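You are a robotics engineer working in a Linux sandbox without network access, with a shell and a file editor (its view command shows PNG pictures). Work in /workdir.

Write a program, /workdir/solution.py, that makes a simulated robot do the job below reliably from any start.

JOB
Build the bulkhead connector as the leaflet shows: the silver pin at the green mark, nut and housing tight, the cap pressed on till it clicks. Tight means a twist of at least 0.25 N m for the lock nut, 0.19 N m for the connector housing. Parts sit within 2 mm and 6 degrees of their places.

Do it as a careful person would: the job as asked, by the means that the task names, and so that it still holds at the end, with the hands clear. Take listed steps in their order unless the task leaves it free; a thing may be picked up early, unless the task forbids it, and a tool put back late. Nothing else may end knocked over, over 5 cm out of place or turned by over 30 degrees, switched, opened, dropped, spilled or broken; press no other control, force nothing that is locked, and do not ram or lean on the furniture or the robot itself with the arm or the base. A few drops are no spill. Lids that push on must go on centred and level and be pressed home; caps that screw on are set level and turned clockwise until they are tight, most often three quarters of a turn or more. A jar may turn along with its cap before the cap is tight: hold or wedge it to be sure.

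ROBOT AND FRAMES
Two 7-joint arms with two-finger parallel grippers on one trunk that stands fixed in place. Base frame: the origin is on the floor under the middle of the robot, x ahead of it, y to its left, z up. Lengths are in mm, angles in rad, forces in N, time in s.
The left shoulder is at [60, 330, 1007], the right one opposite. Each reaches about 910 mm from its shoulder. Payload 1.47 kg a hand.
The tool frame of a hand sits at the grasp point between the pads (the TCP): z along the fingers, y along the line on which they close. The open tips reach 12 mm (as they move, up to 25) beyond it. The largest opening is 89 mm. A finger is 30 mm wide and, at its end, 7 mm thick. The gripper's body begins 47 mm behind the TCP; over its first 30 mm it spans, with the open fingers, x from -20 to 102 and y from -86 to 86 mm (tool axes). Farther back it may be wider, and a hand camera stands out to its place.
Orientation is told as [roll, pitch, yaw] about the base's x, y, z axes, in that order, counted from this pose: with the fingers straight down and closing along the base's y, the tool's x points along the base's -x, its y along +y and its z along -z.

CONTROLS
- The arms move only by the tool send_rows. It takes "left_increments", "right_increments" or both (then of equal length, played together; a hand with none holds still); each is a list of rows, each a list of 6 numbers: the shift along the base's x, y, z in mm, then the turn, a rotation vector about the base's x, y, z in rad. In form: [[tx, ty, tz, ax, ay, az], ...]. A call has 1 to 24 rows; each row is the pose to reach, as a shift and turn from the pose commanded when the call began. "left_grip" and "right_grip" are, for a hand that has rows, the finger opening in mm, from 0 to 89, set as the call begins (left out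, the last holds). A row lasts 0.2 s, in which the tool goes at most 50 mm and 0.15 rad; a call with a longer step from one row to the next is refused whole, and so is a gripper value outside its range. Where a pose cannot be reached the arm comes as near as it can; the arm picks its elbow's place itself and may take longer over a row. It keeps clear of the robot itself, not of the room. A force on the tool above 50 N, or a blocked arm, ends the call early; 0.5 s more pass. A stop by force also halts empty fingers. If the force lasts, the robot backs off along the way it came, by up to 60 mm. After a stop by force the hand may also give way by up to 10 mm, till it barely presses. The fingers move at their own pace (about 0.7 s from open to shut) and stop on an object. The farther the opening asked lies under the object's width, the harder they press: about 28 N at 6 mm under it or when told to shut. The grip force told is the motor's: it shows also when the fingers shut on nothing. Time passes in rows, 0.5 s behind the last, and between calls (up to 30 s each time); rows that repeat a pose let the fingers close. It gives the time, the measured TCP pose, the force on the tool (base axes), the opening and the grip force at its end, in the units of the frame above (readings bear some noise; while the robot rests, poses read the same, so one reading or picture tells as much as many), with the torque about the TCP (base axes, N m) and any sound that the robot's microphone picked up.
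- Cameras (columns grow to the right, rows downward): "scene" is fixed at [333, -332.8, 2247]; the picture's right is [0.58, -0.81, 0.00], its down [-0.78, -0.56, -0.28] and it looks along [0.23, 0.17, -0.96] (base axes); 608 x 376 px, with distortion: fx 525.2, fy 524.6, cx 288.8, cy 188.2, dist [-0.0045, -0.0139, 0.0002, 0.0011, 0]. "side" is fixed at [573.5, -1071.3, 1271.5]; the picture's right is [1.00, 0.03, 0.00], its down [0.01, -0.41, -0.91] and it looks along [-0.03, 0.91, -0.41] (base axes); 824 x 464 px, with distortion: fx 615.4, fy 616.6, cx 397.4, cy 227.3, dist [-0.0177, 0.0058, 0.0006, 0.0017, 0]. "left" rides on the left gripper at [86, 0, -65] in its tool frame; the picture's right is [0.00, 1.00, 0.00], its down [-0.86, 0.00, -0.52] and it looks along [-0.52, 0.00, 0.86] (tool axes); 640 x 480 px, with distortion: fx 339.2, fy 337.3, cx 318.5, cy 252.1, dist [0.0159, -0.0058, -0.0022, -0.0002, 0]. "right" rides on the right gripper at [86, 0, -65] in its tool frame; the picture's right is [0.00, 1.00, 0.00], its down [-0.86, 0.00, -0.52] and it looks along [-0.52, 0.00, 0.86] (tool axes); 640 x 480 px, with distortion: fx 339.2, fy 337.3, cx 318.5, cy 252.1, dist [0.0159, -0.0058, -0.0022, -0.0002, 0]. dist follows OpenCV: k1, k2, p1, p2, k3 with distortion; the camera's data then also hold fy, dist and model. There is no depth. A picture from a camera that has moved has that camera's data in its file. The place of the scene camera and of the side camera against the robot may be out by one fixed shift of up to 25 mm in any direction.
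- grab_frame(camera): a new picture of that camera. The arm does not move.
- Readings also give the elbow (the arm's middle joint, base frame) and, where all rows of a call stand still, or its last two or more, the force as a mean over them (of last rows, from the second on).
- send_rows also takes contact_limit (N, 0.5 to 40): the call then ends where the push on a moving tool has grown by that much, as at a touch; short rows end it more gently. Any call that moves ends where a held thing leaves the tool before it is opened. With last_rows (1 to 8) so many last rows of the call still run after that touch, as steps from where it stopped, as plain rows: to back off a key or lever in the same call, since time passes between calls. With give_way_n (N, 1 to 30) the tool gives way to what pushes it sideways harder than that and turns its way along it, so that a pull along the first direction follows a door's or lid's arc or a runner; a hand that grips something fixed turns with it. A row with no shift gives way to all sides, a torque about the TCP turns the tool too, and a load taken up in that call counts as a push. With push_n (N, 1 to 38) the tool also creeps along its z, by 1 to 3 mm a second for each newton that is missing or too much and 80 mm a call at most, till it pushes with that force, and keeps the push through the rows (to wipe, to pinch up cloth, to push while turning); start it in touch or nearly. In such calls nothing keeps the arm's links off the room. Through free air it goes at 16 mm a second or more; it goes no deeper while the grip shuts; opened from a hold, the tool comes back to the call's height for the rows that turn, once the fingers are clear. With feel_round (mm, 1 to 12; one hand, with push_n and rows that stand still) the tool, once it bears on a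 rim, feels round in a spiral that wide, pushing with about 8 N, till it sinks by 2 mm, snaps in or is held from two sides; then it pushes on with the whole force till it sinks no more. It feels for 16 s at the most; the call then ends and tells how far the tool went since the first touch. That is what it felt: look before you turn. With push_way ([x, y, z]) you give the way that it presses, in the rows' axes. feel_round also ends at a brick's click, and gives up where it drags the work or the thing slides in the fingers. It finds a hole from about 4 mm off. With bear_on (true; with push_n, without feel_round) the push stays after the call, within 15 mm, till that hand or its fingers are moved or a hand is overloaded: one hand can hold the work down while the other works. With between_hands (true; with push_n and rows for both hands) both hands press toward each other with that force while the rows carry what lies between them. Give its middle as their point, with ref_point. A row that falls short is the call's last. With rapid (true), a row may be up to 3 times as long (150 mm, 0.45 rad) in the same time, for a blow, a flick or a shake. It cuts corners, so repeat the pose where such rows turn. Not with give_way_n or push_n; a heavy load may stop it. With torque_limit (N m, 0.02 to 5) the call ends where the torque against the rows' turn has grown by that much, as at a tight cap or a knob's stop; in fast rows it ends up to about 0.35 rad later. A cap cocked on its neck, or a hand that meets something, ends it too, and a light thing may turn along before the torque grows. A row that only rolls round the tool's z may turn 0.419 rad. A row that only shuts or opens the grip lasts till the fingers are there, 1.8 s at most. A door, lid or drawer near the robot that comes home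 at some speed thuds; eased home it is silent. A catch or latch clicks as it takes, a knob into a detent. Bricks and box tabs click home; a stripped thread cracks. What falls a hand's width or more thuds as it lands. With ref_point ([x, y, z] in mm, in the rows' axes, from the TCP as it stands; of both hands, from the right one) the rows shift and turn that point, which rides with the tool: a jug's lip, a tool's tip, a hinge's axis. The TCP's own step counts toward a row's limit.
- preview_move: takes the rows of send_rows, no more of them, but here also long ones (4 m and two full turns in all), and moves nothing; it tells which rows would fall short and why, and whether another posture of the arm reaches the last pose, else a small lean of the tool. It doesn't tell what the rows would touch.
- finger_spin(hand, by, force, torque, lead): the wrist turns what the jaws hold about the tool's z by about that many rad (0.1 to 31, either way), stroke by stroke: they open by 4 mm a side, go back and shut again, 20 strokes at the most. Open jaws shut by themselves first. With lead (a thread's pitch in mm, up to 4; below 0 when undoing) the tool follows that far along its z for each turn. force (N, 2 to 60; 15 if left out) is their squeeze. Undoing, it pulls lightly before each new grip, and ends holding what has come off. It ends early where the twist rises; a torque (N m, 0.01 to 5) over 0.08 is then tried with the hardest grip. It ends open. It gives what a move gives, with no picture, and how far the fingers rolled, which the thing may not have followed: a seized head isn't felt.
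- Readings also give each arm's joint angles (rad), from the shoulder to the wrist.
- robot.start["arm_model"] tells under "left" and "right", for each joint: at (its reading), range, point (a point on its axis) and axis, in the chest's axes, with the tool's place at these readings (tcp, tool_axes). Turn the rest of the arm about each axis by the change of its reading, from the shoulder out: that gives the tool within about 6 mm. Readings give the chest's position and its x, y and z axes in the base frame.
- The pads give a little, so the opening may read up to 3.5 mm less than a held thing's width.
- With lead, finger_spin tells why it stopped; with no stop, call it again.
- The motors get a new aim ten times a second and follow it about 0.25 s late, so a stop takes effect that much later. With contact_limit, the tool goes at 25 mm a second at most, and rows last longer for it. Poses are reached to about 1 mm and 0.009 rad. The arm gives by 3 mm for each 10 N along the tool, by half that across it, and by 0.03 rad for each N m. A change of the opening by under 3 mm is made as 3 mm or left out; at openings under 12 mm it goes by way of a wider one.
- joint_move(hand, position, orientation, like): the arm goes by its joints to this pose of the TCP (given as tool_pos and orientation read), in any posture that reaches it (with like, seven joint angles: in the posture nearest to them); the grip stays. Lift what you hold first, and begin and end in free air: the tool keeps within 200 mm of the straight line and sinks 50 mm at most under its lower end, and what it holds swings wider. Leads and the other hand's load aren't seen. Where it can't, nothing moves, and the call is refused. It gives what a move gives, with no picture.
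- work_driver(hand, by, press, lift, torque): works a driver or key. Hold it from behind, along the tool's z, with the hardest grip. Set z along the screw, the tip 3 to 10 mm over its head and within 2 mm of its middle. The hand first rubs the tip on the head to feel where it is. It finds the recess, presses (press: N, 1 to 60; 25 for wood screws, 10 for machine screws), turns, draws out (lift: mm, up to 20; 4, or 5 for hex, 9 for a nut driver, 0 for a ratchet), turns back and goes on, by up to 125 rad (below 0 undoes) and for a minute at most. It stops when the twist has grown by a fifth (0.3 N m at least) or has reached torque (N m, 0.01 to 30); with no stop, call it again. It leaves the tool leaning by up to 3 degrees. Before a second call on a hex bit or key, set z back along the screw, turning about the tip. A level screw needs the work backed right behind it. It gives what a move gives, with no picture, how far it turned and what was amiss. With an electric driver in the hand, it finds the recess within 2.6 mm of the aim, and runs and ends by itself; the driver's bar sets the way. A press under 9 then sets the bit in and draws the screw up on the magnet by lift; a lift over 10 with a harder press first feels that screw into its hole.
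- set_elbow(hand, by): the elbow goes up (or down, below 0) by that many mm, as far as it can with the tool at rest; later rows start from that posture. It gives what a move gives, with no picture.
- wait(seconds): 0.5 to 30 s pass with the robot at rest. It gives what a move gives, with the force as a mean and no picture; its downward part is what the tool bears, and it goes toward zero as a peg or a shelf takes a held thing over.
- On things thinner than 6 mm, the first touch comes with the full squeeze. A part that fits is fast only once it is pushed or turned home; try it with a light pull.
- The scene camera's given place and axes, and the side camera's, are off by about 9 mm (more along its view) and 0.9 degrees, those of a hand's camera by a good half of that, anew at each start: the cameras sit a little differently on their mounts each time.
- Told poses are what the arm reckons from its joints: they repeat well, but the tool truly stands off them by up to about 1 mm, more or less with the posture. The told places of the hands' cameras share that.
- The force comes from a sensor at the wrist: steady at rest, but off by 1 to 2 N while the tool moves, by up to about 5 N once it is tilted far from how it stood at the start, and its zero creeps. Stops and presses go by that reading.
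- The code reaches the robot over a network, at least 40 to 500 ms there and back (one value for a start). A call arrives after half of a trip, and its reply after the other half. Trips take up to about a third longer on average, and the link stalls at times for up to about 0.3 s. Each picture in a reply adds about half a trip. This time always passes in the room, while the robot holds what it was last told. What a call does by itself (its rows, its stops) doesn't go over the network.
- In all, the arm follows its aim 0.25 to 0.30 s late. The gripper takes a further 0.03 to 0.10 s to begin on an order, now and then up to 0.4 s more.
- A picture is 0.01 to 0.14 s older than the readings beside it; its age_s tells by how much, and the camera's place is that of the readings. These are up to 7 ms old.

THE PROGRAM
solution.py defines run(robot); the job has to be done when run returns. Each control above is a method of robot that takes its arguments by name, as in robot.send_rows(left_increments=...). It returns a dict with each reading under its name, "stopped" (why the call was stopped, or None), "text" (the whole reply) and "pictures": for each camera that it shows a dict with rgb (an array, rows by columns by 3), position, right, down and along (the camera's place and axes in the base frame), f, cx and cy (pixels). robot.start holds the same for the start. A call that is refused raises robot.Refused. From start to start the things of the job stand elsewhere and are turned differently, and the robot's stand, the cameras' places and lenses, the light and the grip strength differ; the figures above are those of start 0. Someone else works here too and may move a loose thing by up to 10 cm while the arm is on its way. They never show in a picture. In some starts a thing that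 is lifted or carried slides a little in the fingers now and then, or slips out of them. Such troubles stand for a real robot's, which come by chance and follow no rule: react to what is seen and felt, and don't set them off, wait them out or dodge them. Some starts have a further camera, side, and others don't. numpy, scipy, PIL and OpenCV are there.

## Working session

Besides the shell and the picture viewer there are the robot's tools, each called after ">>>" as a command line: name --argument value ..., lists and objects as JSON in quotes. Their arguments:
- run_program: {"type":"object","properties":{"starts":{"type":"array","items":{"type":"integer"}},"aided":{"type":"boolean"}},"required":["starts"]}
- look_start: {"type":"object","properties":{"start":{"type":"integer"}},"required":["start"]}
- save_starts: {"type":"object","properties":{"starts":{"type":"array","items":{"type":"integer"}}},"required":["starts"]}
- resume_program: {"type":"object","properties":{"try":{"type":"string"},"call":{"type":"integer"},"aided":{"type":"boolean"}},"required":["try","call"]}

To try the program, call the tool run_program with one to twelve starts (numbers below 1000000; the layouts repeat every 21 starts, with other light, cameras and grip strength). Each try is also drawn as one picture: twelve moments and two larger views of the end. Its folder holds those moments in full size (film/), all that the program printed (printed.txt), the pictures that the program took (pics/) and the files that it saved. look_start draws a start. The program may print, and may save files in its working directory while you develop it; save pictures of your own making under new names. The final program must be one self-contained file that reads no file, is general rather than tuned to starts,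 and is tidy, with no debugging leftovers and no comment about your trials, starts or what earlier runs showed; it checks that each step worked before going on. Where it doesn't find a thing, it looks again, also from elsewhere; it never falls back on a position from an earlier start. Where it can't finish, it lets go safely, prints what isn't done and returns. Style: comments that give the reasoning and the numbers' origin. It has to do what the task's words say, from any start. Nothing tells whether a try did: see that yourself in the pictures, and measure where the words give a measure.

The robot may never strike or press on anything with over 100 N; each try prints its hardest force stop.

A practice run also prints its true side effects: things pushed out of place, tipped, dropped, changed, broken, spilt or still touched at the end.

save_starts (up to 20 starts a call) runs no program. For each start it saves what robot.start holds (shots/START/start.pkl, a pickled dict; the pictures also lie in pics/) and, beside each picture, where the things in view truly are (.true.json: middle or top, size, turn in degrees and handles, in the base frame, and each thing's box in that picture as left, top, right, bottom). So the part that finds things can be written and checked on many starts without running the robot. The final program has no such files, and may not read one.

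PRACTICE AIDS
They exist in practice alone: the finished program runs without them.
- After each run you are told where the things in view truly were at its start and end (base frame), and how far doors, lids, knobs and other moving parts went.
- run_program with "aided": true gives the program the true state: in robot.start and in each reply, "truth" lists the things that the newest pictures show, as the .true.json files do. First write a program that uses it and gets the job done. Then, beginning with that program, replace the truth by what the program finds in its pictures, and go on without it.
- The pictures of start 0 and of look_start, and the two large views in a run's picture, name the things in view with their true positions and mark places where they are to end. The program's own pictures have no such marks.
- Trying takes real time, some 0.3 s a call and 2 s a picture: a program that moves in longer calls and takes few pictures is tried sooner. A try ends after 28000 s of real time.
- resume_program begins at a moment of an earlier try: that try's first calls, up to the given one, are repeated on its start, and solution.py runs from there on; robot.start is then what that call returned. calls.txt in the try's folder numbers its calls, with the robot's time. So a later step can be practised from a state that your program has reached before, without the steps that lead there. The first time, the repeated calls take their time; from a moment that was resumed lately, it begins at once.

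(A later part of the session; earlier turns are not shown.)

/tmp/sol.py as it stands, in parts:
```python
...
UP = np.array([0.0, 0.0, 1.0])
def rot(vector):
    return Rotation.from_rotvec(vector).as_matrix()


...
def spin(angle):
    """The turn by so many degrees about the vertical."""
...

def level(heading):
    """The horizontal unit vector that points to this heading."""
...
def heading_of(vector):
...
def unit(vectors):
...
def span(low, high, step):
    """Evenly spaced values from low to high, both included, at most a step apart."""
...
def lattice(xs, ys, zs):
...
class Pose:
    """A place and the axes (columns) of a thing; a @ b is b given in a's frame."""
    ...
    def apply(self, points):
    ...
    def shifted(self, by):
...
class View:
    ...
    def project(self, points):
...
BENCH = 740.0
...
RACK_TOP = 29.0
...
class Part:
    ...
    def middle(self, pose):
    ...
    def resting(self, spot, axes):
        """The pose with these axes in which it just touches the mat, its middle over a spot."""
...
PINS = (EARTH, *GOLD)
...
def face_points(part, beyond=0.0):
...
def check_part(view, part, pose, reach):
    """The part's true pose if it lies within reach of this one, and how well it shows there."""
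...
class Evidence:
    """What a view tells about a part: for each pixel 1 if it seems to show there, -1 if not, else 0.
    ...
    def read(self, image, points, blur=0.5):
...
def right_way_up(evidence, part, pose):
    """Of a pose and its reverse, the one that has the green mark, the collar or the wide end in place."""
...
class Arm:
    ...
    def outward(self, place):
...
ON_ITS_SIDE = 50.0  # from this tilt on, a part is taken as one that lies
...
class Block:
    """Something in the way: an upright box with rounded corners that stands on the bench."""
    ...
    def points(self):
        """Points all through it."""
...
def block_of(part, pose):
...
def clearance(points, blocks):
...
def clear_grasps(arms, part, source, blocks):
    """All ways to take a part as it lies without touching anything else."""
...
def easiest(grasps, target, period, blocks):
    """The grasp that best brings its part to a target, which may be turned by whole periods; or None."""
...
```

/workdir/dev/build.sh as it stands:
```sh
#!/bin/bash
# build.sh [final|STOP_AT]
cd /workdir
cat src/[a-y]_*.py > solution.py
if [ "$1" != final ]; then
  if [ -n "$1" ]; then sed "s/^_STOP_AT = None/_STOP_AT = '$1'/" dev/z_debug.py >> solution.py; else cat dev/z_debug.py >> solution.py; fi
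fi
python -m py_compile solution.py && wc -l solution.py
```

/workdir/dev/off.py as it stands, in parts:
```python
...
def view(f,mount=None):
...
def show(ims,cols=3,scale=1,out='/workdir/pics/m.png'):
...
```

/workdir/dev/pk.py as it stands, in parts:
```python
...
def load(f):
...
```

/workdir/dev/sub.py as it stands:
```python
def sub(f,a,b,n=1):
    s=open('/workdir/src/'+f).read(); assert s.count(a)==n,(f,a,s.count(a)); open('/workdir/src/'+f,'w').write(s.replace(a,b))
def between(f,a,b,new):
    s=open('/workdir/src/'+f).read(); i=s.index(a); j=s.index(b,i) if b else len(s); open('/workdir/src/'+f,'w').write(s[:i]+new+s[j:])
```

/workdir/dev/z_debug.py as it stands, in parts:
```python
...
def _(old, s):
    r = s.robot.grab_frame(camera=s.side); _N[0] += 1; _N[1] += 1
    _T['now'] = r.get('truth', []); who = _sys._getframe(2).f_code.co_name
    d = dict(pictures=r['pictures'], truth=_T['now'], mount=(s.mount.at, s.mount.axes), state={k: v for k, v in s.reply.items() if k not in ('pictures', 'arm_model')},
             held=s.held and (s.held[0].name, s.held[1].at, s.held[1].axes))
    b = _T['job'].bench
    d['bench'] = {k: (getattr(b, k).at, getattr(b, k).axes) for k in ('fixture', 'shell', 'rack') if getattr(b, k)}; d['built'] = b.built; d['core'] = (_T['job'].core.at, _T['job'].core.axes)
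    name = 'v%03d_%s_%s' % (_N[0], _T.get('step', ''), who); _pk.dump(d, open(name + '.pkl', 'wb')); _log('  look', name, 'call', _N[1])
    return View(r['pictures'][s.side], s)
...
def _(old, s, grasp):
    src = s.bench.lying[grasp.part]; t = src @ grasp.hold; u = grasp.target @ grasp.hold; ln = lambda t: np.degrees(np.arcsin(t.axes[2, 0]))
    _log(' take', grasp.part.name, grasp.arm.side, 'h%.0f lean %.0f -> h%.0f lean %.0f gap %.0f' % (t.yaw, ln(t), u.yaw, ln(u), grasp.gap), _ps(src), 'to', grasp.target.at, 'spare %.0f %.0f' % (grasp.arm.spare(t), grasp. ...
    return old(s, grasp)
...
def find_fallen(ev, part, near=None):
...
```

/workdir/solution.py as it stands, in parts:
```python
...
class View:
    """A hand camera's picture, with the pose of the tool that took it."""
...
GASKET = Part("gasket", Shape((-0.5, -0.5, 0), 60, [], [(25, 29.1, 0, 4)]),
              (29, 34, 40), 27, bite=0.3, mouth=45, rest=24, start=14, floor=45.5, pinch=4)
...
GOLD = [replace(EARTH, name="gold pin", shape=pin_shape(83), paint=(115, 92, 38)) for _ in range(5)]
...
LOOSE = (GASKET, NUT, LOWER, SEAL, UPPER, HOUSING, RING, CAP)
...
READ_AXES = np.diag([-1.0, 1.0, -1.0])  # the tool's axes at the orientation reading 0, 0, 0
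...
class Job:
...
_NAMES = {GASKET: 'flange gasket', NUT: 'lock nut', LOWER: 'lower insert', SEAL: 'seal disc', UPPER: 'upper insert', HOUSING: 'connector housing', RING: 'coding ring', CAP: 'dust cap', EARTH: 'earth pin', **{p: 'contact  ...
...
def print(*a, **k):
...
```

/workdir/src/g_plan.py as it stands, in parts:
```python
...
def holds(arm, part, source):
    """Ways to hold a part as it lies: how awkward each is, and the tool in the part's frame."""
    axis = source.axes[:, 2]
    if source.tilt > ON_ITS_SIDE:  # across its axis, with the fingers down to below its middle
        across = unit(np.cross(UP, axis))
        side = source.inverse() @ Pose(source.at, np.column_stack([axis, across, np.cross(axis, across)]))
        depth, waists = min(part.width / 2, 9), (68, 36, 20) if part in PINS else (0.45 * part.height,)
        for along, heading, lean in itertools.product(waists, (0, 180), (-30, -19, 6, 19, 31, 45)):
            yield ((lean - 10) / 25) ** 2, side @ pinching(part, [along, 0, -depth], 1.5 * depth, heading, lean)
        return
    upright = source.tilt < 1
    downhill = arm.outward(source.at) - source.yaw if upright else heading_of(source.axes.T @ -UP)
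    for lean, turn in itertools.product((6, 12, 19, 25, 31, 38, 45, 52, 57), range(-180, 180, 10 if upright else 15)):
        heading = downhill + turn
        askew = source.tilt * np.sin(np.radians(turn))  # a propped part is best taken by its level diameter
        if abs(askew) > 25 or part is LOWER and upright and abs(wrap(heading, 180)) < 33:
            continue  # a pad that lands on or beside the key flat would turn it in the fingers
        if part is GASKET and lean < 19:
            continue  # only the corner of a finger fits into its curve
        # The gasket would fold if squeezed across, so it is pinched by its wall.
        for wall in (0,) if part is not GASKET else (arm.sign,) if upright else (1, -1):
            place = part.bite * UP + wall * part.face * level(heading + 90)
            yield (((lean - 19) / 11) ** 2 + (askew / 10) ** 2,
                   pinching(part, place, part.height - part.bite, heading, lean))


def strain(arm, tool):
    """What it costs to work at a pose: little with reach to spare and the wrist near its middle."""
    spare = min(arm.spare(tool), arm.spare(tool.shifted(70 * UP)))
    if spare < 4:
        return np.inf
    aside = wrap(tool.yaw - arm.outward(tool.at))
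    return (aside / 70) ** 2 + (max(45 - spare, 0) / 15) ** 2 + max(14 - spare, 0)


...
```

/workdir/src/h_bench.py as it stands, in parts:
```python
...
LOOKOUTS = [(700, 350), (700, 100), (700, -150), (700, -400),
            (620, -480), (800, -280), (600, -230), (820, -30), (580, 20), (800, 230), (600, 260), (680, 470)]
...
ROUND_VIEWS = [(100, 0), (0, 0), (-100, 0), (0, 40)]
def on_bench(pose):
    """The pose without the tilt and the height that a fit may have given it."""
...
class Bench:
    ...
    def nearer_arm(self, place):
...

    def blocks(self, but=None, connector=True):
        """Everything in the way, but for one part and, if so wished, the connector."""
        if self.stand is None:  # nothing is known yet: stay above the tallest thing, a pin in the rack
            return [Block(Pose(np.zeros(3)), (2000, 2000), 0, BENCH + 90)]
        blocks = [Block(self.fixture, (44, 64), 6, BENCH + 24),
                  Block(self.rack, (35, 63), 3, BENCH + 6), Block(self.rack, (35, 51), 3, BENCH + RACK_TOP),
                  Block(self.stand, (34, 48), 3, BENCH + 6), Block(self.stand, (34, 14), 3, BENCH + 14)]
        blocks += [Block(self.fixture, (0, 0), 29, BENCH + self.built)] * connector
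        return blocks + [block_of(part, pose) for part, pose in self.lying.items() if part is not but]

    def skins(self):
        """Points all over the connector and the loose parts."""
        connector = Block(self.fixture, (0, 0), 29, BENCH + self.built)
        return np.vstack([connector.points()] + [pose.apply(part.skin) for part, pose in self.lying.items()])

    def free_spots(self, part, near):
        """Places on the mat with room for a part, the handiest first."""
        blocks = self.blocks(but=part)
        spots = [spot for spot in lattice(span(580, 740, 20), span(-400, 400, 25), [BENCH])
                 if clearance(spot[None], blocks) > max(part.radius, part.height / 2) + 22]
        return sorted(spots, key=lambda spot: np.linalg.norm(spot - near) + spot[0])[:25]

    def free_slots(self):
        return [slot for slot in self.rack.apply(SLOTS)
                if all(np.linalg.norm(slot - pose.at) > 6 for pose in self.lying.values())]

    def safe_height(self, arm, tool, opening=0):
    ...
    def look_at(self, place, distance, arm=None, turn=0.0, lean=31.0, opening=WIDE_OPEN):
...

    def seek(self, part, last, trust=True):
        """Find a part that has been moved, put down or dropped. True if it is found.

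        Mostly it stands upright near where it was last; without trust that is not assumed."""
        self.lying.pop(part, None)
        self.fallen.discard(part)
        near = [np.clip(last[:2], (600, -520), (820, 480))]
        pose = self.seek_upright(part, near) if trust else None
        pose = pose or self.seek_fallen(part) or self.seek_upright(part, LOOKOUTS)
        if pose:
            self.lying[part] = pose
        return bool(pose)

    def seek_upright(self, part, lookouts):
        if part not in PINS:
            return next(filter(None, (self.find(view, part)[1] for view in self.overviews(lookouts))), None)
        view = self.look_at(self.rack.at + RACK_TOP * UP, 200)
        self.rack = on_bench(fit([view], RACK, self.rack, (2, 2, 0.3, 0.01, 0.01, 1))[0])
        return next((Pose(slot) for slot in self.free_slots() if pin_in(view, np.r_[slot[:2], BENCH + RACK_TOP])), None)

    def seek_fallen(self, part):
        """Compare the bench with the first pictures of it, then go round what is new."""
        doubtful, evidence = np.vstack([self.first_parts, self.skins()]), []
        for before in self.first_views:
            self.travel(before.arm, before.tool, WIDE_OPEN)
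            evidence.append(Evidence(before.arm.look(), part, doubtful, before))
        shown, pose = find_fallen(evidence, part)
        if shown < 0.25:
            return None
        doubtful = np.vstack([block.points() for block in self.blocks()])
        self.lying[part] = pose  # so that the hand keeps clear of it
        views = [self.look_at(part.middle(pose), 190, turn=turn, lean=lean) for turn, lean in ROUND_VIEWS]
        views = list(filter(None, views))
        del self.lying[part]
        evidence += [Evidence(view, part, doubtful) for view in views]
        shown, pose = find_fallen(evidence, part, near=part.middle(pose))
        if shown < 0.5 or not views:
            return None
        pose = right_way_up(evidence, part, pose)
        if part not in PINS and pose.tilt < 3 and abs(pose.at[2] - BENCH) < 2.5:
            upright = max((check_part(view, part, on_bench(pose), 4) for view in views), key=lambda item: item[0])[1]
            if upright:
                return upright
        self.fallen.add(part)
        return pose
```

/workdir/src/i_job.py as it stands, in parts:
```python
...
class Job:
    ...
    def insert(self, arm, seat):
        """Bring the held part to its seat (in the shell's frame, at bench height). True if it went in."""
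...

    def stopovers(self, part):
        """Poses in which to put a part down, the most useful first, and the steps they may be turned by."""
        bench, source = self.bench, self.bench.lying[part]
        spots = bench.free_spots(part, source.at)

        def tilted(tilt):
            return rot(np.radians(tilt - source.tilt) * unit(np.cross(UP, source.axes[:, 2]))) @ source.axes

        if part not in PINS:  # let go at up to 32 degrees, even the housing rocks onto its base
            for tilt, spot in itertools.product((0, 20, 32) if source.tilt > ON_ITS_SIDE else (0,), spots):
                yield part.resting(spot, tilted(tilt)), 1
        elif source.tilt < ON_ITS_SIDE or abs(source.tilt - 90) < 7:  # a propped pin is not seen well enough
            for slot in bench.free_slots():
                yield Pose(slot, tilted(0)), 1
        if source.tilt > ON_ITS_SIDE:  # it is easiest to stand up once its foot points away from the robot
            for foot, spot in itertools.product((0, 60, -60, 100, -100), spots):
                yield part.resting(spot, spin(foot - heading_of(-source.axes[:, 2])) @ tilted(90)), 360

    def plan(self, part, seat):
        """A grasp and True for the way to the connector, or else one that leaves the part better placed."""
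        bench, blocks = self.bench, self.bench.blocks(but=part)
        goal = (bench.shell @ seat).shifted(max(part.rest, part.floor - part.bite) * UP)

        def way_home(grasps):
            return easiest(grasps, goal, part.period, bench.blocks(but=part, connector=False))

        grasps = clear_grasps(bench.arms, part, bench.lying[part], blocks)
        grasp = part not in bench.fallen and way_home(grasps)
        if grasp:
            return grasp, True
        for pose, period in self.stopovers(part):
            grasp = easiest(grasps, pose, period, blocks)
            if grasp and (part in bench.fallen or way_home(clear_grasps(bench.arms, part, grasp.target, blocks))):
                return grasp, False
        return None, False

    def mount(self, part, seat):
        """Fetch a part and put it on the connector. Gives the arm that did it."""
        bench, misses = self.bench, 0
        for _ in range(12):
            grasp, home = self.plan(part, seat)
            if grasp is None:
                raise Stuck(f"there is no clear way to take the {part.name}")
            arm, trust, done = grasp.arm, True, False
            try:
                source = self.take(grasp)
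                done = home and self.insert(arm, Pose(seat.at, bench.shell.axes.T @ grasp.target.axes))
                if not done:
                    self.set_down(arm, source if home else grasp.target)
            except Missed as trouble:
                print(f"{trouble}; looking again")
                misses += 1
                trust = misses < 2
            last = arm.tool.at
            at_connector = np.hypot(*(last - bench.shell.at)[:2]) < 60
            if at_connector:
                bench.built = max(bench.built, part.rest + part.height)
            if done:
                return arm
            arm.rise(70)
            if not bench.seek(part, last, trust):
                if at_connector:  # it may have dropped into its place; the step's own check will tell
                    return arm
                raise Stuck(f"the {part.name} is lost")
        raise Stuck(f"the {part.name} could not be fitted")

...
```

View /workdir/pics/m.png

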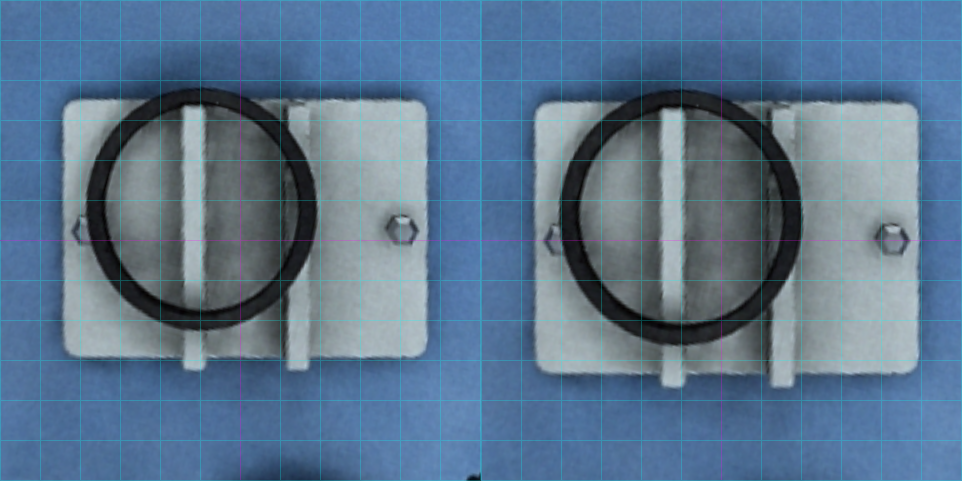

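```bash
cd /workdir; python - <<'E'
import sys; sys.path.insert(0,'dev')
from sub import *
between('i_job.py','    def stopovers(self','    def mount(','''    def stopovers(self, part):
        """Poses in which to put a part down, the most useful first: cost, pose, step it may be turned by."""
        bench, source = self.bench, self.bench.lying[part]
        spots = list(enumerate(bench.free_spots(part, source.at)))

        def tilted(tilt):
            return rot(np.radians(tilt - source.tilt) * unit(np.cross(UP, source.axes[:, 2]))) @ source.axes

        if part not in PINS:  # let go at up to 32 degrees, even the housing rocks onto its base
            for tilt, (rank, spot) in itertools.product((0, 20, 32) if source.tilt > ON_ITS_SIDE else (0,), spots):
                yield 10 + tilt + rank / 5, part.resting(spot, tilted(tilt)), 1
        elif source.tilt < ON_ITS_SIDE or abs(source.tilt - 90) < 7:  # a propped pin is not seen well enough
            for slot in bench.free_slots():
                yield 10, Pose(slot, tilted(0)), 1
        if source.tilt > ON_ITS_SIDE:  # it is easiest to stand up once its foot points away from the robot
            for foot, (rank, spot) in itertools.product((0, 60, -60, 100, -100), spots):
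                axes = spin(foot - heading_of(-source.axes[:, 2])) @ tilted(90)
                yield 60 + abs(foot) / 8 + rank / 5, part.resting(spot, axes), 360

    def plan(self, part, seat):
        """A grasp and True for the way to the connector, or else one that leaves the part better placed."""
        bench, blocks = self.bench, self.bench.blocks(but=part)
        goal = (bench.shell @ seat).shifted(max(part.rest, part.floor - part.bite) * UP)

        def way_home(grasps):
            return easiest(grasps, goal, part.period, bench.blocks(but=part, connector=False))

        def cost_onward(pose):
            onward = clear_grasps(bench.arms, part, pose, blocks)
            home = way_home(onward)
            return min(home.cost if home else np.inf, 15 + onward[0].cost if onward else np.inf)

        grasps = clear_grasps(bench.arms, part, bench.lying[part], blocks)
        best = direct = None if part in bench.fallen else way_home(grasps)
        least = best.cost if best else np.inf
        for cost, pose, period in itertools.takewhile(lambda stop: stop[0] < least, self.stopovers(part)):
            grasp = easiest(grasps, pose, period, blocks)
            if grasp and cost + grasp.cost < least:
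                cost += grasp.cost + (0 if part in bench.fallen else cost_onward(grasp.target))
                if cost < least:
                    best, least = grasp, cost
        return best, best is direct

''')
between('h_bench.py','    def free_spots(','    def free_slots(','''    def free_spots(self, part, near):
        """Places on the mat with room for a part, the handiest first."""
        blocks, inward = self.blocks(but=part), -level(self.nearer_arm(near).outward(near))
        spots = list(lattice(span(580, 740, 20), span(-400, 400, 25), [BENCH]))
        spots.sort(key=lambda spot: np.linalg.norm(spot - near) + spot[0])
        # At the very end of its reach the hand leans so much that it can only bring a part a little nearer.
        nearer = [np.r_[near[:2], BENCH] + step * inward for step in (60, 45, 30) if near[0] > 820]
        room = max(part.radius, part.height / 2) + 22
        return [spot for spot in nearer + spots if clearance(spot[None], blocks) > room][:25]

''')
between('h_bench.py','    def blocks(self','    def skins(','''    def furniture(self):
        return [Block(self.fixture, (44, 64), 6, BENCH + 24),
                Block(self.rack, (35, 63), 3, BENCH + 6), Block(self.rack, (35, 51), 3, BENCH + RACK_TOP),
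                Block(self.stand, (34, 48), 3, BENCH + 6), Block(self.stand, (34, 14), 3, BENCH + 14)]

    def blocks(self, but=None, connector=True):
        """Everything in the way, but for one part and, if so wished, the connector."""
        if self.stand is None:  # nothing is known yet: stay above the tallest thing, a pin in the rack
            return [Block(Pose(np.zeros(3)), (2000, 2000), 0, BENCH + 90)]
        blocks = self.furniture() + [Block(self.fixture, (0, 0), 29, BENCH + self.built)] * connector
        return blocks + [block_of(part, pose) for part, pose in self.lying.items() if part is not but]

''')
between('h_bench.py','    def seek(self','    def seek_upright(','''    def seek(self, part, last, trust=True):
        """Find a part that has been moved, put down or dropped. True if it is found.

        Mostly it stands upright near where it was last; without trust that is not assumed."""
        self.lying.pop(part, None)
        self.fallen.discard(part)
        pose = self.seek_upright(part, [np.clip(last[:2], (600, -520), (820, 480))])
        if not (pose and trust and self.stands_free(part, pose)):
            pose = self.seek_fallen(part) or self.look_round(part, pose or self.seek_upright(part, LOOKOUTS))
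        if pose:
            self.lying[part] = pose
        return bool(pose)

    def stands_free(self, part, pose):
        """Whether a part can be at this pose; one that seems to be inside the furniture lies on it."""
        return part in PINS or clearance(pose.apply(part.height / 2 * UP + 0.8 * face_points(part) * [1, 1, 0]),
                                         self.furniture()) > 0

''')
between('h_bench.py','        shown, pose = find_fallen(evidence, part)\n',None,'''        shown, pose = find_fallen(evidence, part)
        return self.look_round(part, pose, evidence) if shown > 0.25 else None

    def look_round(self, part, pose, evidence=()):
        """The exact pose of a part that has been glimpsed at this one, from close pictures; or None."""
        if pose is None or part in PINS and not evidence:
            return pose
        doubtful = np.vstack([block.points() for block in self.blocks()])
        self.lying[part] = pose  # so that the hand keeps clear of it
        views = [self.look_at(part.middle(pose), 190, turn=turn, lean=lean) for turn, lean in ROUND_VIEWS]
        views = list(filter(None, views))
        del self.lying[part]
        if not views:
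            return None
        evidence = [*evidence, *(Evidence(view, part, doubtful) for view in views)]
        shown, pose = find_fallen(evidence, part, near=part.middle(pose))
        if shown < 0.5:
            return None
        pose = right_way_up(evidence, part, pose)
        if part not in PINS and pose.tilt < 3 and abs(pose.at[2] - BENCH) < 2.5:
            upright = max((check_part(view, part, on_bench(pose), 4) for view in views), key=lambda item: item[0])[1]
            if upright:
                return upright
        self.fallen.add(part)
        return pose
''')
s=open('dev/z_debug.py').read()
s=s.replace("""d['built'] = b.built;""","""d['lying'] = [(p.name, q.at, q.axes) for p, q in b.lying.items()]; d['stand'] = b.stand and (b.stand.at, b.stand.axes); d['built'] = b.built;""")
s=s.replace("'spare %.0f %.0f' %","'cost %.1f' % grasp.cost, 'spare %.0f %.0f' %")
open('dev/z_debug.py','w').write(s)
E
time python dev/world.py; dev/build.sh pins
```

```text
1 housing [844.  -8. 740.] (True, '6.1', 'right h12 lean 38 -> h69 lean 38 gap 7 to [665.   0. 784.] spare 20 146') 0.1s
4 lower insert [773.  36. 740.] (False, '0.6', 'left h-22 lean 25 -> h-63 lean 25 gap 7 to [580. 100. 740.] spare 56 233') 1.3s
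5 coding ring [750. 116. 740.] (True, '7.5', 'left h-17 lean 6 -> h-21 lean 6 gap 7 to [665. 100. 814.] spare 28 99') 0.2s
6 housing [870. 100. 740.] (True, '6.4', 'left h-36 lean 38 -> h17 lean 38 gap 7 to [715.  50. 784.] spare 19 124') 0.1s
7 lower insert [846. 380. 740.] (False, '0.8', 'left h4 lean 25 -> h45 lean 25 gap 7 to [580. 375. 740.] spare 40 279') 0.9s
8 upper insert [840.  25. 740.] (True, '7.3', 'left h-41 lean 38 -> h26 lean 38 gap 7 to [665.   0. 804.] spare 17 113') 0.1s
10 lower insert [772.  41. 740.] (True, '10.6', 'right h78 lean 45 -> h-52 lean 45 gap 7 to [665. -50. 768.] spare 18 73') 0.2s
12 lower insert [ 813. -228.  740.] (False, '0.3', 'right h8 lean 19 -> h-28 lean 19 gap 7 to [ 580. -225.  740.] spare 47 256') 1.6s
12 coding ring [ 901. -323.  740.] (True, '7.1', 'right h-10 lean 38 -> h69 lean 38 gap 7 to [665.   0. 814.] spare 16 141') 0.1s
14 coding ring [ 885. -168.  740.] (True, '7.0', 'right h1 lean 38 -> h69 lean 38 gap 7 to [665.   0. 814.] spare 16 141') 0.1s
20 lower insert [894.  84. 740.] (False, '30.7', 'left h-46 lean 57 -> h-125 lean 57 gap 7 to [620. 175. 740.] spare 7 22') 0.3s
1757 solution.py
real	0m59.231s
user	0m58.027s
sys	0m0.099s
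```

>>> run_program --starts '[36,41,53]' --aided true

```text
start 36: the program ran to its end; ended at 560 s after 205 calls; force stops 0; side effects: none; picture: runs/038_start36/film.png
truly, at the start (base frame, mm): flange gasket middle [667.0, 221.0, 756.0], turned -96.0 degrees; lower insert middle [547.0, 290.0, 755.0], turned -18.0 degrees; earth pin middle [685.0, -135.0, 787.0], turned -90.0 degrees; contact pin middle [685.0, -171.0, 785.0], turned -90.0 degrees; contact pin middle [645.0, -99.0, 785.0], turned -90.0 degrees; contact pin middle [645.0, -135.0, 785.0], turned -90.0 degrees; contact pin middle [645.0, -171.0, 785.0], turned -90.0 degrees; contact pin middle [685.0, -99.0, 785.0], turned -90.0 degrees; seal disc middle [763.0, 41.0, 744.0], turned -123.0 degrees; upper insert middle [554.0, 79.0, 747.0], turned -143.0 degrees; coding ring middle [790.0, -223.0, 745.0], turned -21.0 degrees; lock nut middle [630.0, 419.0, 745.0], turned 115.0 degrees; connector housing middle [760.0, -51.0, 770.0], turned -64.0 degrees; dust cap middle [616.0, -282.0, 747.0], turned -117.0 degrees; connector shell middle [665.0, 50.0, 763.0], turned -90.0 degrees
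truly, at the end (base frame, mm): flange gasket middle [666.0, 50.0, 766.0], turned -89.0 degrees; lower insert middle [667.0, 50.0, 779.0], turned -89.0 degrees; earth pin middle [685.0, -135.0, 787.0], turned -90.0 degrees; contact pin middle [685.0, -171.0, 785.0], turned -90.0 degrees; contact pin middle [645.0, -99.0, 785.0], turned -90.0 degrees; contact pin middle [645.0, -135.0, 785.0], turned -90.0 degrees; contact pin middle [645.0, -171.0, 785.0], turned -90.0 degrees; contact pin middle [685.0, -99.0, 785.0], turned -90.0 degrees; seal disc middle [763.0, 41.0, 744.0], turned -123.0 degrees; upper insert middle [554.0, 79.0, 747.0], turned -143.0 degrees; coding ring middle [790.0, -223.0, 745.0], turned -21.0 degrees; lock nut middle [665.0, 50.0, 772.0], turned 174.0 degrees; connector housing middle [760.0, -51.0, 770.0], turned -64.0 degrees; dust cap middle [616.0, -282.0, 747.0], turned -117.0 degrees
the lock nut slipped out of the fingers; looking again
the lock nut is not where it was; looking again
Stopped: debug stop. Not done: pins, seal disc, upper insert, housing, coding ring, cap.

start 41: the program ran to its end; ended at 455 s after 174 calls; force stops 0; side effects: none; picture: runs/038_start41/film.png
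truly, at the start (base frame, mm): flange gasket middle [665.0, 70.0, 756.0], turned -90.0 degrees; lower insert middle [894.0, 84.0, 755.0], turned -4.0 degrees; earth pin middle [685.0, -285.0, 787.0], turned -90.0 degrees; contact pin middle [685.0, -321.0, 785.0], turned -90.0 degrees; contact pin middle [645.0, -249.0, 785.0], turned -90.0 degrees; contact pin middle [645.0, -285.0, 785.0], turned -90.0 degrees; contact pin middle [645.0, -321.0, 785.0], turned -90.0 degrees; contact pin middle [685.0, -249.0, 785.0], turned -90.0 degrees; seal disc middle [790.0, -43.0, 744.0], turned 123.0 degrees; upper insert middle [748.0, 260.0, 747.0], turned -128.0 degrees; coding ring middle [567.0, -203.0, 745.0], turned 12.0 degrees; lock nut middle [590.0, 171.0, 745.0], turned 28.0 degrees; connector housing middle [783.0, -229.0, 770.0], turned -66.0 degrees; dust cap middle [729.0, -392.0, 747.0], turned -49.0 degrees; connector shell middle [665.0, -100.0, 763.0], turned -90.0 degrees
truly, at the end (base frame, mm): flange gasket middle [665.0, -100.0, 766.0], turned -113.0 degrees; lower insert middle [666.0, -100.0, 779.0], turned -91.0 degrees; earth pin middle [685.0, -285.0, 787.0], turned -90.0 degrees; contact pin middle [685.0, -321.0, 785.0], turned -90.0 degrees; contact pin middle [645.0, -249.0, 785.0], turned -90.0 degrees; contact pin middle [645.0, -285.0, 785.0], turned -90.0 degrees; contact pin middle [645.0, -321.0, 785.0], turned -90.0 degrees; contact pin middle [685.0, -249.0, 785.0], turned -90.0 degrees; seal disc middle [790.0, -43.0, 744.0], turned 123.0 degrees; upper insert middle [748.0, 260.0, 747.0], turned -128.0 degrees; coding ring middle [567.0, -203.0, 745.0], turned 12.0 degrees; lock nut middle [665.0, -100.0, 772.0], turned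 -1.0 degrees; connector housing middle [783.0, -229.0, 770.0], turned -66.0 degrees; dust cap middle [729.0, -392.0, 747.0], turned -49.0 degrees; connector leaflet middle [966.0, -218.0, 873.0], turned -90.0 degrees; connector shell middle [665.0, -100.0, 763.0], turned -91.0 degrees
Stopped: debug stop. Not done: pins, seal disc, upper insert, housing, coding ring, cap.

start 53: the program ran to its end; ended at 416 s after 156 calls; force stops 0; side effects: none; picture: runs/038_start53/film.png
truly, at the start (base frame, mm): flange gasket middle [662.0, 172.0, 756.0], turned -93.0 degrees; lower insert middle [798.0, 46.0, 755.0], turned -55.0 degrees; earth pin middle [685.0, -185.0, 787.0], turned -90.0 degrees; contact pin middle [685.0, -221.0, 785.0], turned -90.0 degrees; contact pin middle [645.0, -149.0, 785.0], turned -90.0 degrees; contact pin middle [645.0, -185.0, 785.0], turned -90.0 degrees; contact pin middle [645.0, -221.0, 785.0], turned -90.0 degrees; contact pin middle [685.0, -149.0, 785.0], turned -90.0 degrees; seal disc middle [547.0, 270.0, 744.0], turned 108.0 degrees; upper insert middle [666.0, 289.0, 747.0], turned -172.0 degrees; coding ring middle [822.0, -159.0, 745.0], turned -105.0 degrees; lock nut middle [566.0, 157.0, 745.0], turned 64.0 degrees; connector housing middle [786.0, -56.0, 770.0], turned 146.0 degrees; dust cap middle [735.0, -319.0, 747.0], turned -122.0 degrees; connector shell middle [665.0, 0.0, 763.0], turned -90.0 degrees
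truly, at the end (base frame, mm): flange gasket middle [665.0, 0.0, 766.0], turned -92.0 degrees; lower insert middle [666.0, 0.0, 779.0], turned -91.0 degrees; earth pin middle [685.0, -185.0, 787.0], turned -90.0 degrees; contact pin middle [685.0, -221.0, 785.0], turned -90.0 degrees; contact pin middle [645.0, -149.0, 785.0], turned -90.0 degrees; contact pin middle [645.0, -185.0, 785.0], turned -90.0 degrees; contact pin middle [645.0, -221.0, 785.0], turned -90.0 degrees; contact pin middle [685.0, -149.0, 785.0], turned -90.0 degrees; seal disc middle [547.0, 270.0, 744.0], turned 108.0 degrees; upper insert middle [666.0, 289.0, 747.0], turned -172.0 degrees; coding ring middle [822.0, -159.0, 745.0], turned -105.0 degrees; lock nut middle [665.0, 0.0, 772.0], turned 39.0 degrees; connector housing middle [786.0, -56.0, 770.0], turned 146.0 degrees; dust cap middle [735.0, -319.0, 747.0], turned -122.0 degrees
Stopped: debug stop. Not done: pins, seal disc, upper insert, housing, coding ring, cap.
```

```bash
cd /workdir; grep -E "SEEK|find_fallen| take |set_down|PRINT|resight|holes|left the|unwind|glide" runs/038_start41/log.txt | cut -c1-200 | tail -12; cat > dev/x_resume.py <<'E'

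import glob as _glob, types as _types
def _restore(robot, rundir, number):
    fs = sorted(_glob.glob(f'/workdir/runs/{rundir}/v*.pkl')); ds = [_pk.load(open(f, 'rb')) for f in fs[:number]]; d = ds[-1]
    job = Job(robot); b = job.bench; arms = {a.side: a for a in b.arms}
    for x in ds: arms[list(x['pictures'])[0]].mount = Pose(*x['mount'])
    for k, v in d['bench'].items(): setattr(b, k, Pose(*v))
    b.built = d['built']; job.core = Pose(*d['core'])
    def lying(x):
        if 'lying' not in x:
            out = {}
            for t in [t for y in ds[:4] for t in y['truth']]:
                for p in LOOSE + PINS:
                    c = np.array(t.get('centre', [0, 0, 0]))
                    if _NAMES[p] == t['name'] and p not in out and all(np.hypot(*(q.at - c)[:2]) > 5 for q in out.values()): out[p] = Pose(c - p.height / 2 * UP, spin(t['yaw'] if p.period else 0))
            return out
        out = {}; gold = GOLD[5 - sum(n == 'gold pin' for n, *_ in x['lying']):]
        for n, at, ax in x['lying']: out[gold.pop(0) if n == 'gold pin' else next(p for p in LOOSE + PINS if p.name == n)] = Pose(at, ax)
        return out
    first = next(x for f, x in zip(fs, ds) if 'survey' not in f)
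    b.lying = lying(first); b.stand = Pose(b.lying[GASKET].at, b.fixture.axes); built, b.built = b.built, 45; b.first_parts = b.skins(); b.built = built; b.lying = lying(d)
    for x in ds[:4]:
        h = list(x['pictures'])[0]; st = x['state']; a = arms[h]; keep = a.tool, a.opening
        a.tool = Pose(np.array(st[h + '_tool_pos']), Rotation.from_euler('xyz', st[h + '_orientation']).as_matrix() @ READ_AXES); a.opening = st[h + '_grip_width']
        b.first_views.append(View(x['pictures'][h], a)); a.tool, a.opening = keep
    return job
E
cat > dev/resume.sh <<'E'
#!/bin/bash
# resume.sh RUN VIEWNUMBER 'python statements using job, b'
cd /workdir; dev/build.sh >/dev/null; cat dev/x_resume.py >> solution.py
cat >> solution.py <<EOF
def run(robot):
    job = _restore(robot, '$1', $2); b = job.bench
    try:
        $3
    except Stuck as e: print('Stuck', e)
EOF
python - <<EOF
import pickle,glob
d=pickle.load(open(sorted(glob.glob('runs/$1/v*.pkl'))[$2-1],'rb')); t=d['state']['time']
L=[l.split() for l in open('runs/$1/calls.txt')]
print('resume call',next(l for l in L if float(l[1])>=t-.06 and l[3]=='grab_frame'))
EOF
E
chmod +x dev/resume.sh; dev/resume.sh 037_start36 27 'b.lying.pop(GASKET); b.seek(NUT, np.array([666,148,800.]), False); job.nut()'
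```

```text
    l take t112 n2 [677.1  94.1 782.7] e [ 0.  -0.1  0.9] h-23 F [-0.7 -0.5  2.3] Mz 0.03 w 12.7 0.1 
    r glide t155 n7 [663.5 -99.7 827.3] e [-1.5 -1.3 -6.6] h111 F [ 0.  -0.1 -0.2] Mz -0.01 w 62.0 0.1 
    r glide t169 n7 [664.4 -99.3 827.4] e [ 0.2 -0.3 -6.2] h21 F [ 0.2 -0.2  0.1] Mz 0.0 w 62.0 0.0 
 take lock nut right h43 lean 19 -> h21 lean 19 gap 7 [590.1 171.6 740. ] yaw -0.0 tilt 0.0 to [664.  -99.2 776. ] cost 0.0 spare 71 155
  resight [589.5 171.2 740. ] yaw 0.0 tilt 0.0 [0.7] err [-0.5  0.2 -0.5] dyaw 0.0 truetilt 0
 take lower insert left h-46 lean 57 -> h-125 lean 57 gap 7 [895.8  83.  740. ] yaw -3.9 tilt 0.0 to [620. 175. 740.] cost 33.3 spare 5 22
  resight [892.9  83.1 740. ] yaw -3.6 tilt 0.0 [1.0] err [-1.   0.1  0.5] dyaw 0.4 truetilt 0
  set_down [620. 175. 740.] yaw -82.9 tilt 0.0
  SEEK lower insert trust True True fallen False [621.  173.9 740. ] yaw -83.7 tilt 0.0 axis h3 err [ 1.  -0.   0.5] dyaw -0.7 truetilt 0 cpu 1
 take lower insert right h32 lean 19 -> h26 lean 19 gap 7 [621.  173.9 740. ] yaw -83.7 tilt 0.0 to [ 664.4 -100.1  768. ] cost 0.0 spare 52 160
  resight [619.9 174.  740. ] yaw -83.3 tilt 0.0 [0.97] err [-0.2  0.1  0.5] dyaw -0.3 truetilt 0
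PRINT Stopped: debug stop. Not done: pins, seal disc, upper insert, housing, coding ring, cap.
resume call ['90', '233.3', 's', 'grab_frame']
```

```bash
cd /workdir; python - <<'E'
import sys; sys.path.insert(0,'dev')
from sub import *
sub('g_plan.py',"downhill = arm.outward(source.at) - source.yaw if upright else heading_of(source.axes.T @ -UP)","downhill = 5 if upright else heading_of(source.axes.T @ -UP)")
sub('g_plan.py',"    if spare < 4:\n","    if spare < 1:\n")
E
dev/resume.sh 037_start36 27 'b.lying.pop(GASKET); b.seek(NUT, np.array([666,148,800.]), False); job.nut()'
```

```text
resume call ['90', '233.3', 's', 'grab_frame']
```

>>> resume_program --try "037_start36" --call 90 --aided true

```text
start 36: the program crashed; ended at 289 s after 22 calls; force stops 0; side effects: none; picture: runs/039_start36/film.png
truly, at the start (base frame, mm): flange gasket middle [667.0, 221.0, 756.0], turned -96.0 degrees; lower insert middle [547.0, 290.0, 755.0], turned -18.0 degrees; earth pin middle [685.0, -135.0, 787.0], turned -90.0 degrees; contact pin middle [685.0, -171.0, 785.0], turned -90.0 degrees; contact pin middle [645.0, -99.0, 785.0], turned -90.0 degrees; contact pin middle [645.0, -135.0, 785.0], turned -90.0 degrees; contact pin middle [645.0, -171.0, 785.0], turned -90.0 degrees; contact pin middle [685.0, -99.0, 785.0], turned -90.0 degrees; seal disc middle [763.0, 41.0, 744.0], turned -123.0 degrees; upper insert middle [554.0, 79.0, 747.0], turned -143.0 degrees; coding ring middle [790.0, -223.0, 745.0], turned -21.0 degrees; lock nut middle [630.0, 419.0, 745.0], turned 115.0 degrees; connector housing middle [760.0, -51.0, 770.0], turned -64.0 degrees; dust cap middle [616.0, -282.0, 747.0], turned -117.0 degrees; connector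 shell middle [665.0, 50.0, 763.0], turned -90.0 degrees
truly, at the end (base frame, mm): flange gasket middle [666.0, 49.0, 766.0], turned -90.0 degrees; lower insert middle [547.0, 290.0, 755.0], turned -18.0 degrees; earth pin middle [685.0, -135.0, 787.0], turned -90.0 degrees; contact pin middle [685.0, -171.0, 785.0], turned -90.0 degrees; contact pin middle [645.0, -99.0, 785.0], turned -90.0 degrees; contact pin middle [645.0, -135.0, 785.0], turned -90.0 degrees; contact pin middle [645.0, -171.0, 785.0], turned -90.0 degrees; contact pin middle [685.0, -99.0, 785.0], turned -90.0 degrees; seal disc middle [763.0, 41.0, 744.0], turned -123.0 degrees; upper insert middle [554.0, 79.0, 747.0], turned -143.0 degrees; coding ring middle [790.0, -223.0, 745.0], turned -21.0 degrees; lock nut middle [669.0, 239.0, 758.0], turned 117.0 degrees; connector housing middle [760.0, -51.0, 770.0], turned -64.0 degrees; dust cap middle [616.0, -282.0, 747.0], turned -117.0 degrees; connector shell middle [665.0, 50.0, 763.0], turned -90.0 degrees; connector leaflet middle [925.0, 58.0, 873.0], turned -90.0 degrees
,  -0.1,  -0. ,  -0.1,  -1. ,   0. ],
       [-25.3,   1.3,   9. ,   1. ,  -0. ,  -0. ,  -0. ,  -1. ,   0. ],
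       [-25.3,  -1.3,   9. ,   1. ,   0. ,  -0. ,   0. ,  -1. ,   0. ],
       [-25. ,  -3.8,   9. ,   1. ,   0.1,  -0. ,   0.1,  -1. ,   0. ],
       [-24.5,  -6.2,   9. ,   1. ,   0.2,  -0. ,   0.2,  -1. ,   0. ],
       [-23.8,  -8.7,   9. ,   0.9,   0.3,  -0. ,   0.3,  -0.9,   0. ],
       [-22.8, -11. ,   9. ,   0.9,   0.4,  -0. ,   0.4,  -0.9,   0. ],
       [-21.6, -13.2,   9. ,   0.9,   0.5,  -0. ,   0.5,  -0.9,   0. ],
       [-20.2, -15.3,   9. ,   0.8,   0.6,  -0. ,   0.6,  -0.8,   0. ],
       [-18.5, -17.2,   9. ,   0.7,   0.7,  -0. ,   0.7,  -0.7,   0. ],
       [-16.7, -19. ,   9. ,   0.7,   0.7,  -0. ,   0.7,  -0.7,   0. ],
       [-14.8, -20.5,   9. ,   0.6,   0.8,  -0. ,   0.8,  -0.6,   0. ],
       [-12.7, -21.9,   9. ,   0.5,   0.9,  -0. ,   0.9,  -0.5,   0. ],
       [-10.4, -23.1,   9. ,   0.4,   0.9,  -0. ,   0.9,  -0.4,   0. ],
       [ -8.1, -24. ,   9. ,   0.3,   0.9,  -0. ,   0.9,  -0.3,   0. ],
       [ -5.6, -24.7,   9. ,   0.2,   1. ,  -0. ,   1. ,  -0.2,   0. ],
       [ -3.1, -25.1,   9. ,   0.1,   1. ,  -0. ,   1. ,  -0.1,   0. ],
       [ -0.6, -25.3,   9. ,   0. ,   1. ,  -0. ,   1. ,  -0. ,   0. ],
       [  1.9, -25.2,   9. ,  -0.1,   1. ,  -0. ,   1. ,   0.1,  -0. ],
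       [  4.4, -24.9,   9. ,  -0.2,   1. ,  -0. ,   1. ,   0.2,  -0. ],
       [  6.9, -24.4,   9. ,  -0.3,   1. ,  -0. ,   1. ,   0.3,  -0. ],
       [  9.2, -23.6,   9. ,  -0.4,   0.9,  -0. ,   0.9,   0.4,  -0. ],
       [ 11.5, -22.5,   9. ,  -0.5,   0.9,  -0. ,   0.9,   0.5,  -0. ],
       [ 13.7, -21.3,   9. ,  -0.5,   0.8,  -0. ,   0.8,   0.5,  -0. ],
       [ 15.8, -19.8,   9. ,  -0.6,   0.8,  -0. ,   0.8,   0.6,  -0. ],
       [ 17.7, -18.1,   9. ,  -0.7,   0.7,  -0. ,   0.7,   0.7,  -0. ],
       [ 19.4, -16.3,   9. ,  -0.8,   0.6,  -0. ,   0.6,   0.8,  -0. ],
       [ 20.9, -14.3,   9. ,  -0.8,   0.6,  -0. ,   0.6,   0.8,  -0. ],
       [ 22.2, -12.1,   9. ,  -0.9,   0.5,  -0. ,   0.5,   0.9,  -0. ],
       [ 23.3,  -9.8,   9. ,  -0.9,   0.4,  -0. ,   0.4,   0.9,  -0. ],
       [ 24.2,  -7.5,   9. ,  -1. ,   0.3,  -0. ,   0.3,   1. ,  -0. ],
       [ 24.8,  -5. ,   9. ,  -1. ,   0.2,  -0. ,   0.2,   1. ,  -0. ],
       [ 25.2,  -2.5,   9. ,  -1. ,   0.1,  -0. ,   0.1,   1. ,  -0. ]])], tubes=[(0, 28.6, 0, 9)], flat=inf), paint=(108, 121, 138), face=27, bite=1.5, mouth=45, rest=36, start=0.0, period=0.0, floor=0.0, pinch=0.0, squeeze=7.0)
```

```bash
cd /workdir; grep -E "SEEK|find_fallen|look" runs/039_start36/log.txt | cut -c1-200; cat > /tmp/a.py <<'E'
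import sys; sys.path.insert(0,'/workdir/dev')
from off import *
fs=sorted(glob.glob('runs/039_start36/v*.pkl'))[-4:]
ims=[]
for f in fs:
    v=view(f); c=v.project(np.array([[669,239,758.]]))[0].astype(int); ims.append(v.rgb[c[1]-100:c[1]+100,c[0]-100:c[0]+100])
show(ims,4,2)
E
python /tmp/a.py
```

```text
  look v001__look_at call 2
  look v002__seek_fallen call 4
  look v003__seek_fallen call 6
  look v004__seek_fallen call 9
  look v005__seek_fallen call 11
  find_fallen 0.19 4 [668.  241.1 769.1] tilt 109
  look v006__look_at call 15
  look v007__look_at call 17
  look v008__look_at call 19
  look v009__look_at call 22
  find_fallen -0.01 4 [659.9 227.2 758.8] tilt 147
  SEEK lock nut trust False False fallen False None   cpu 5
```

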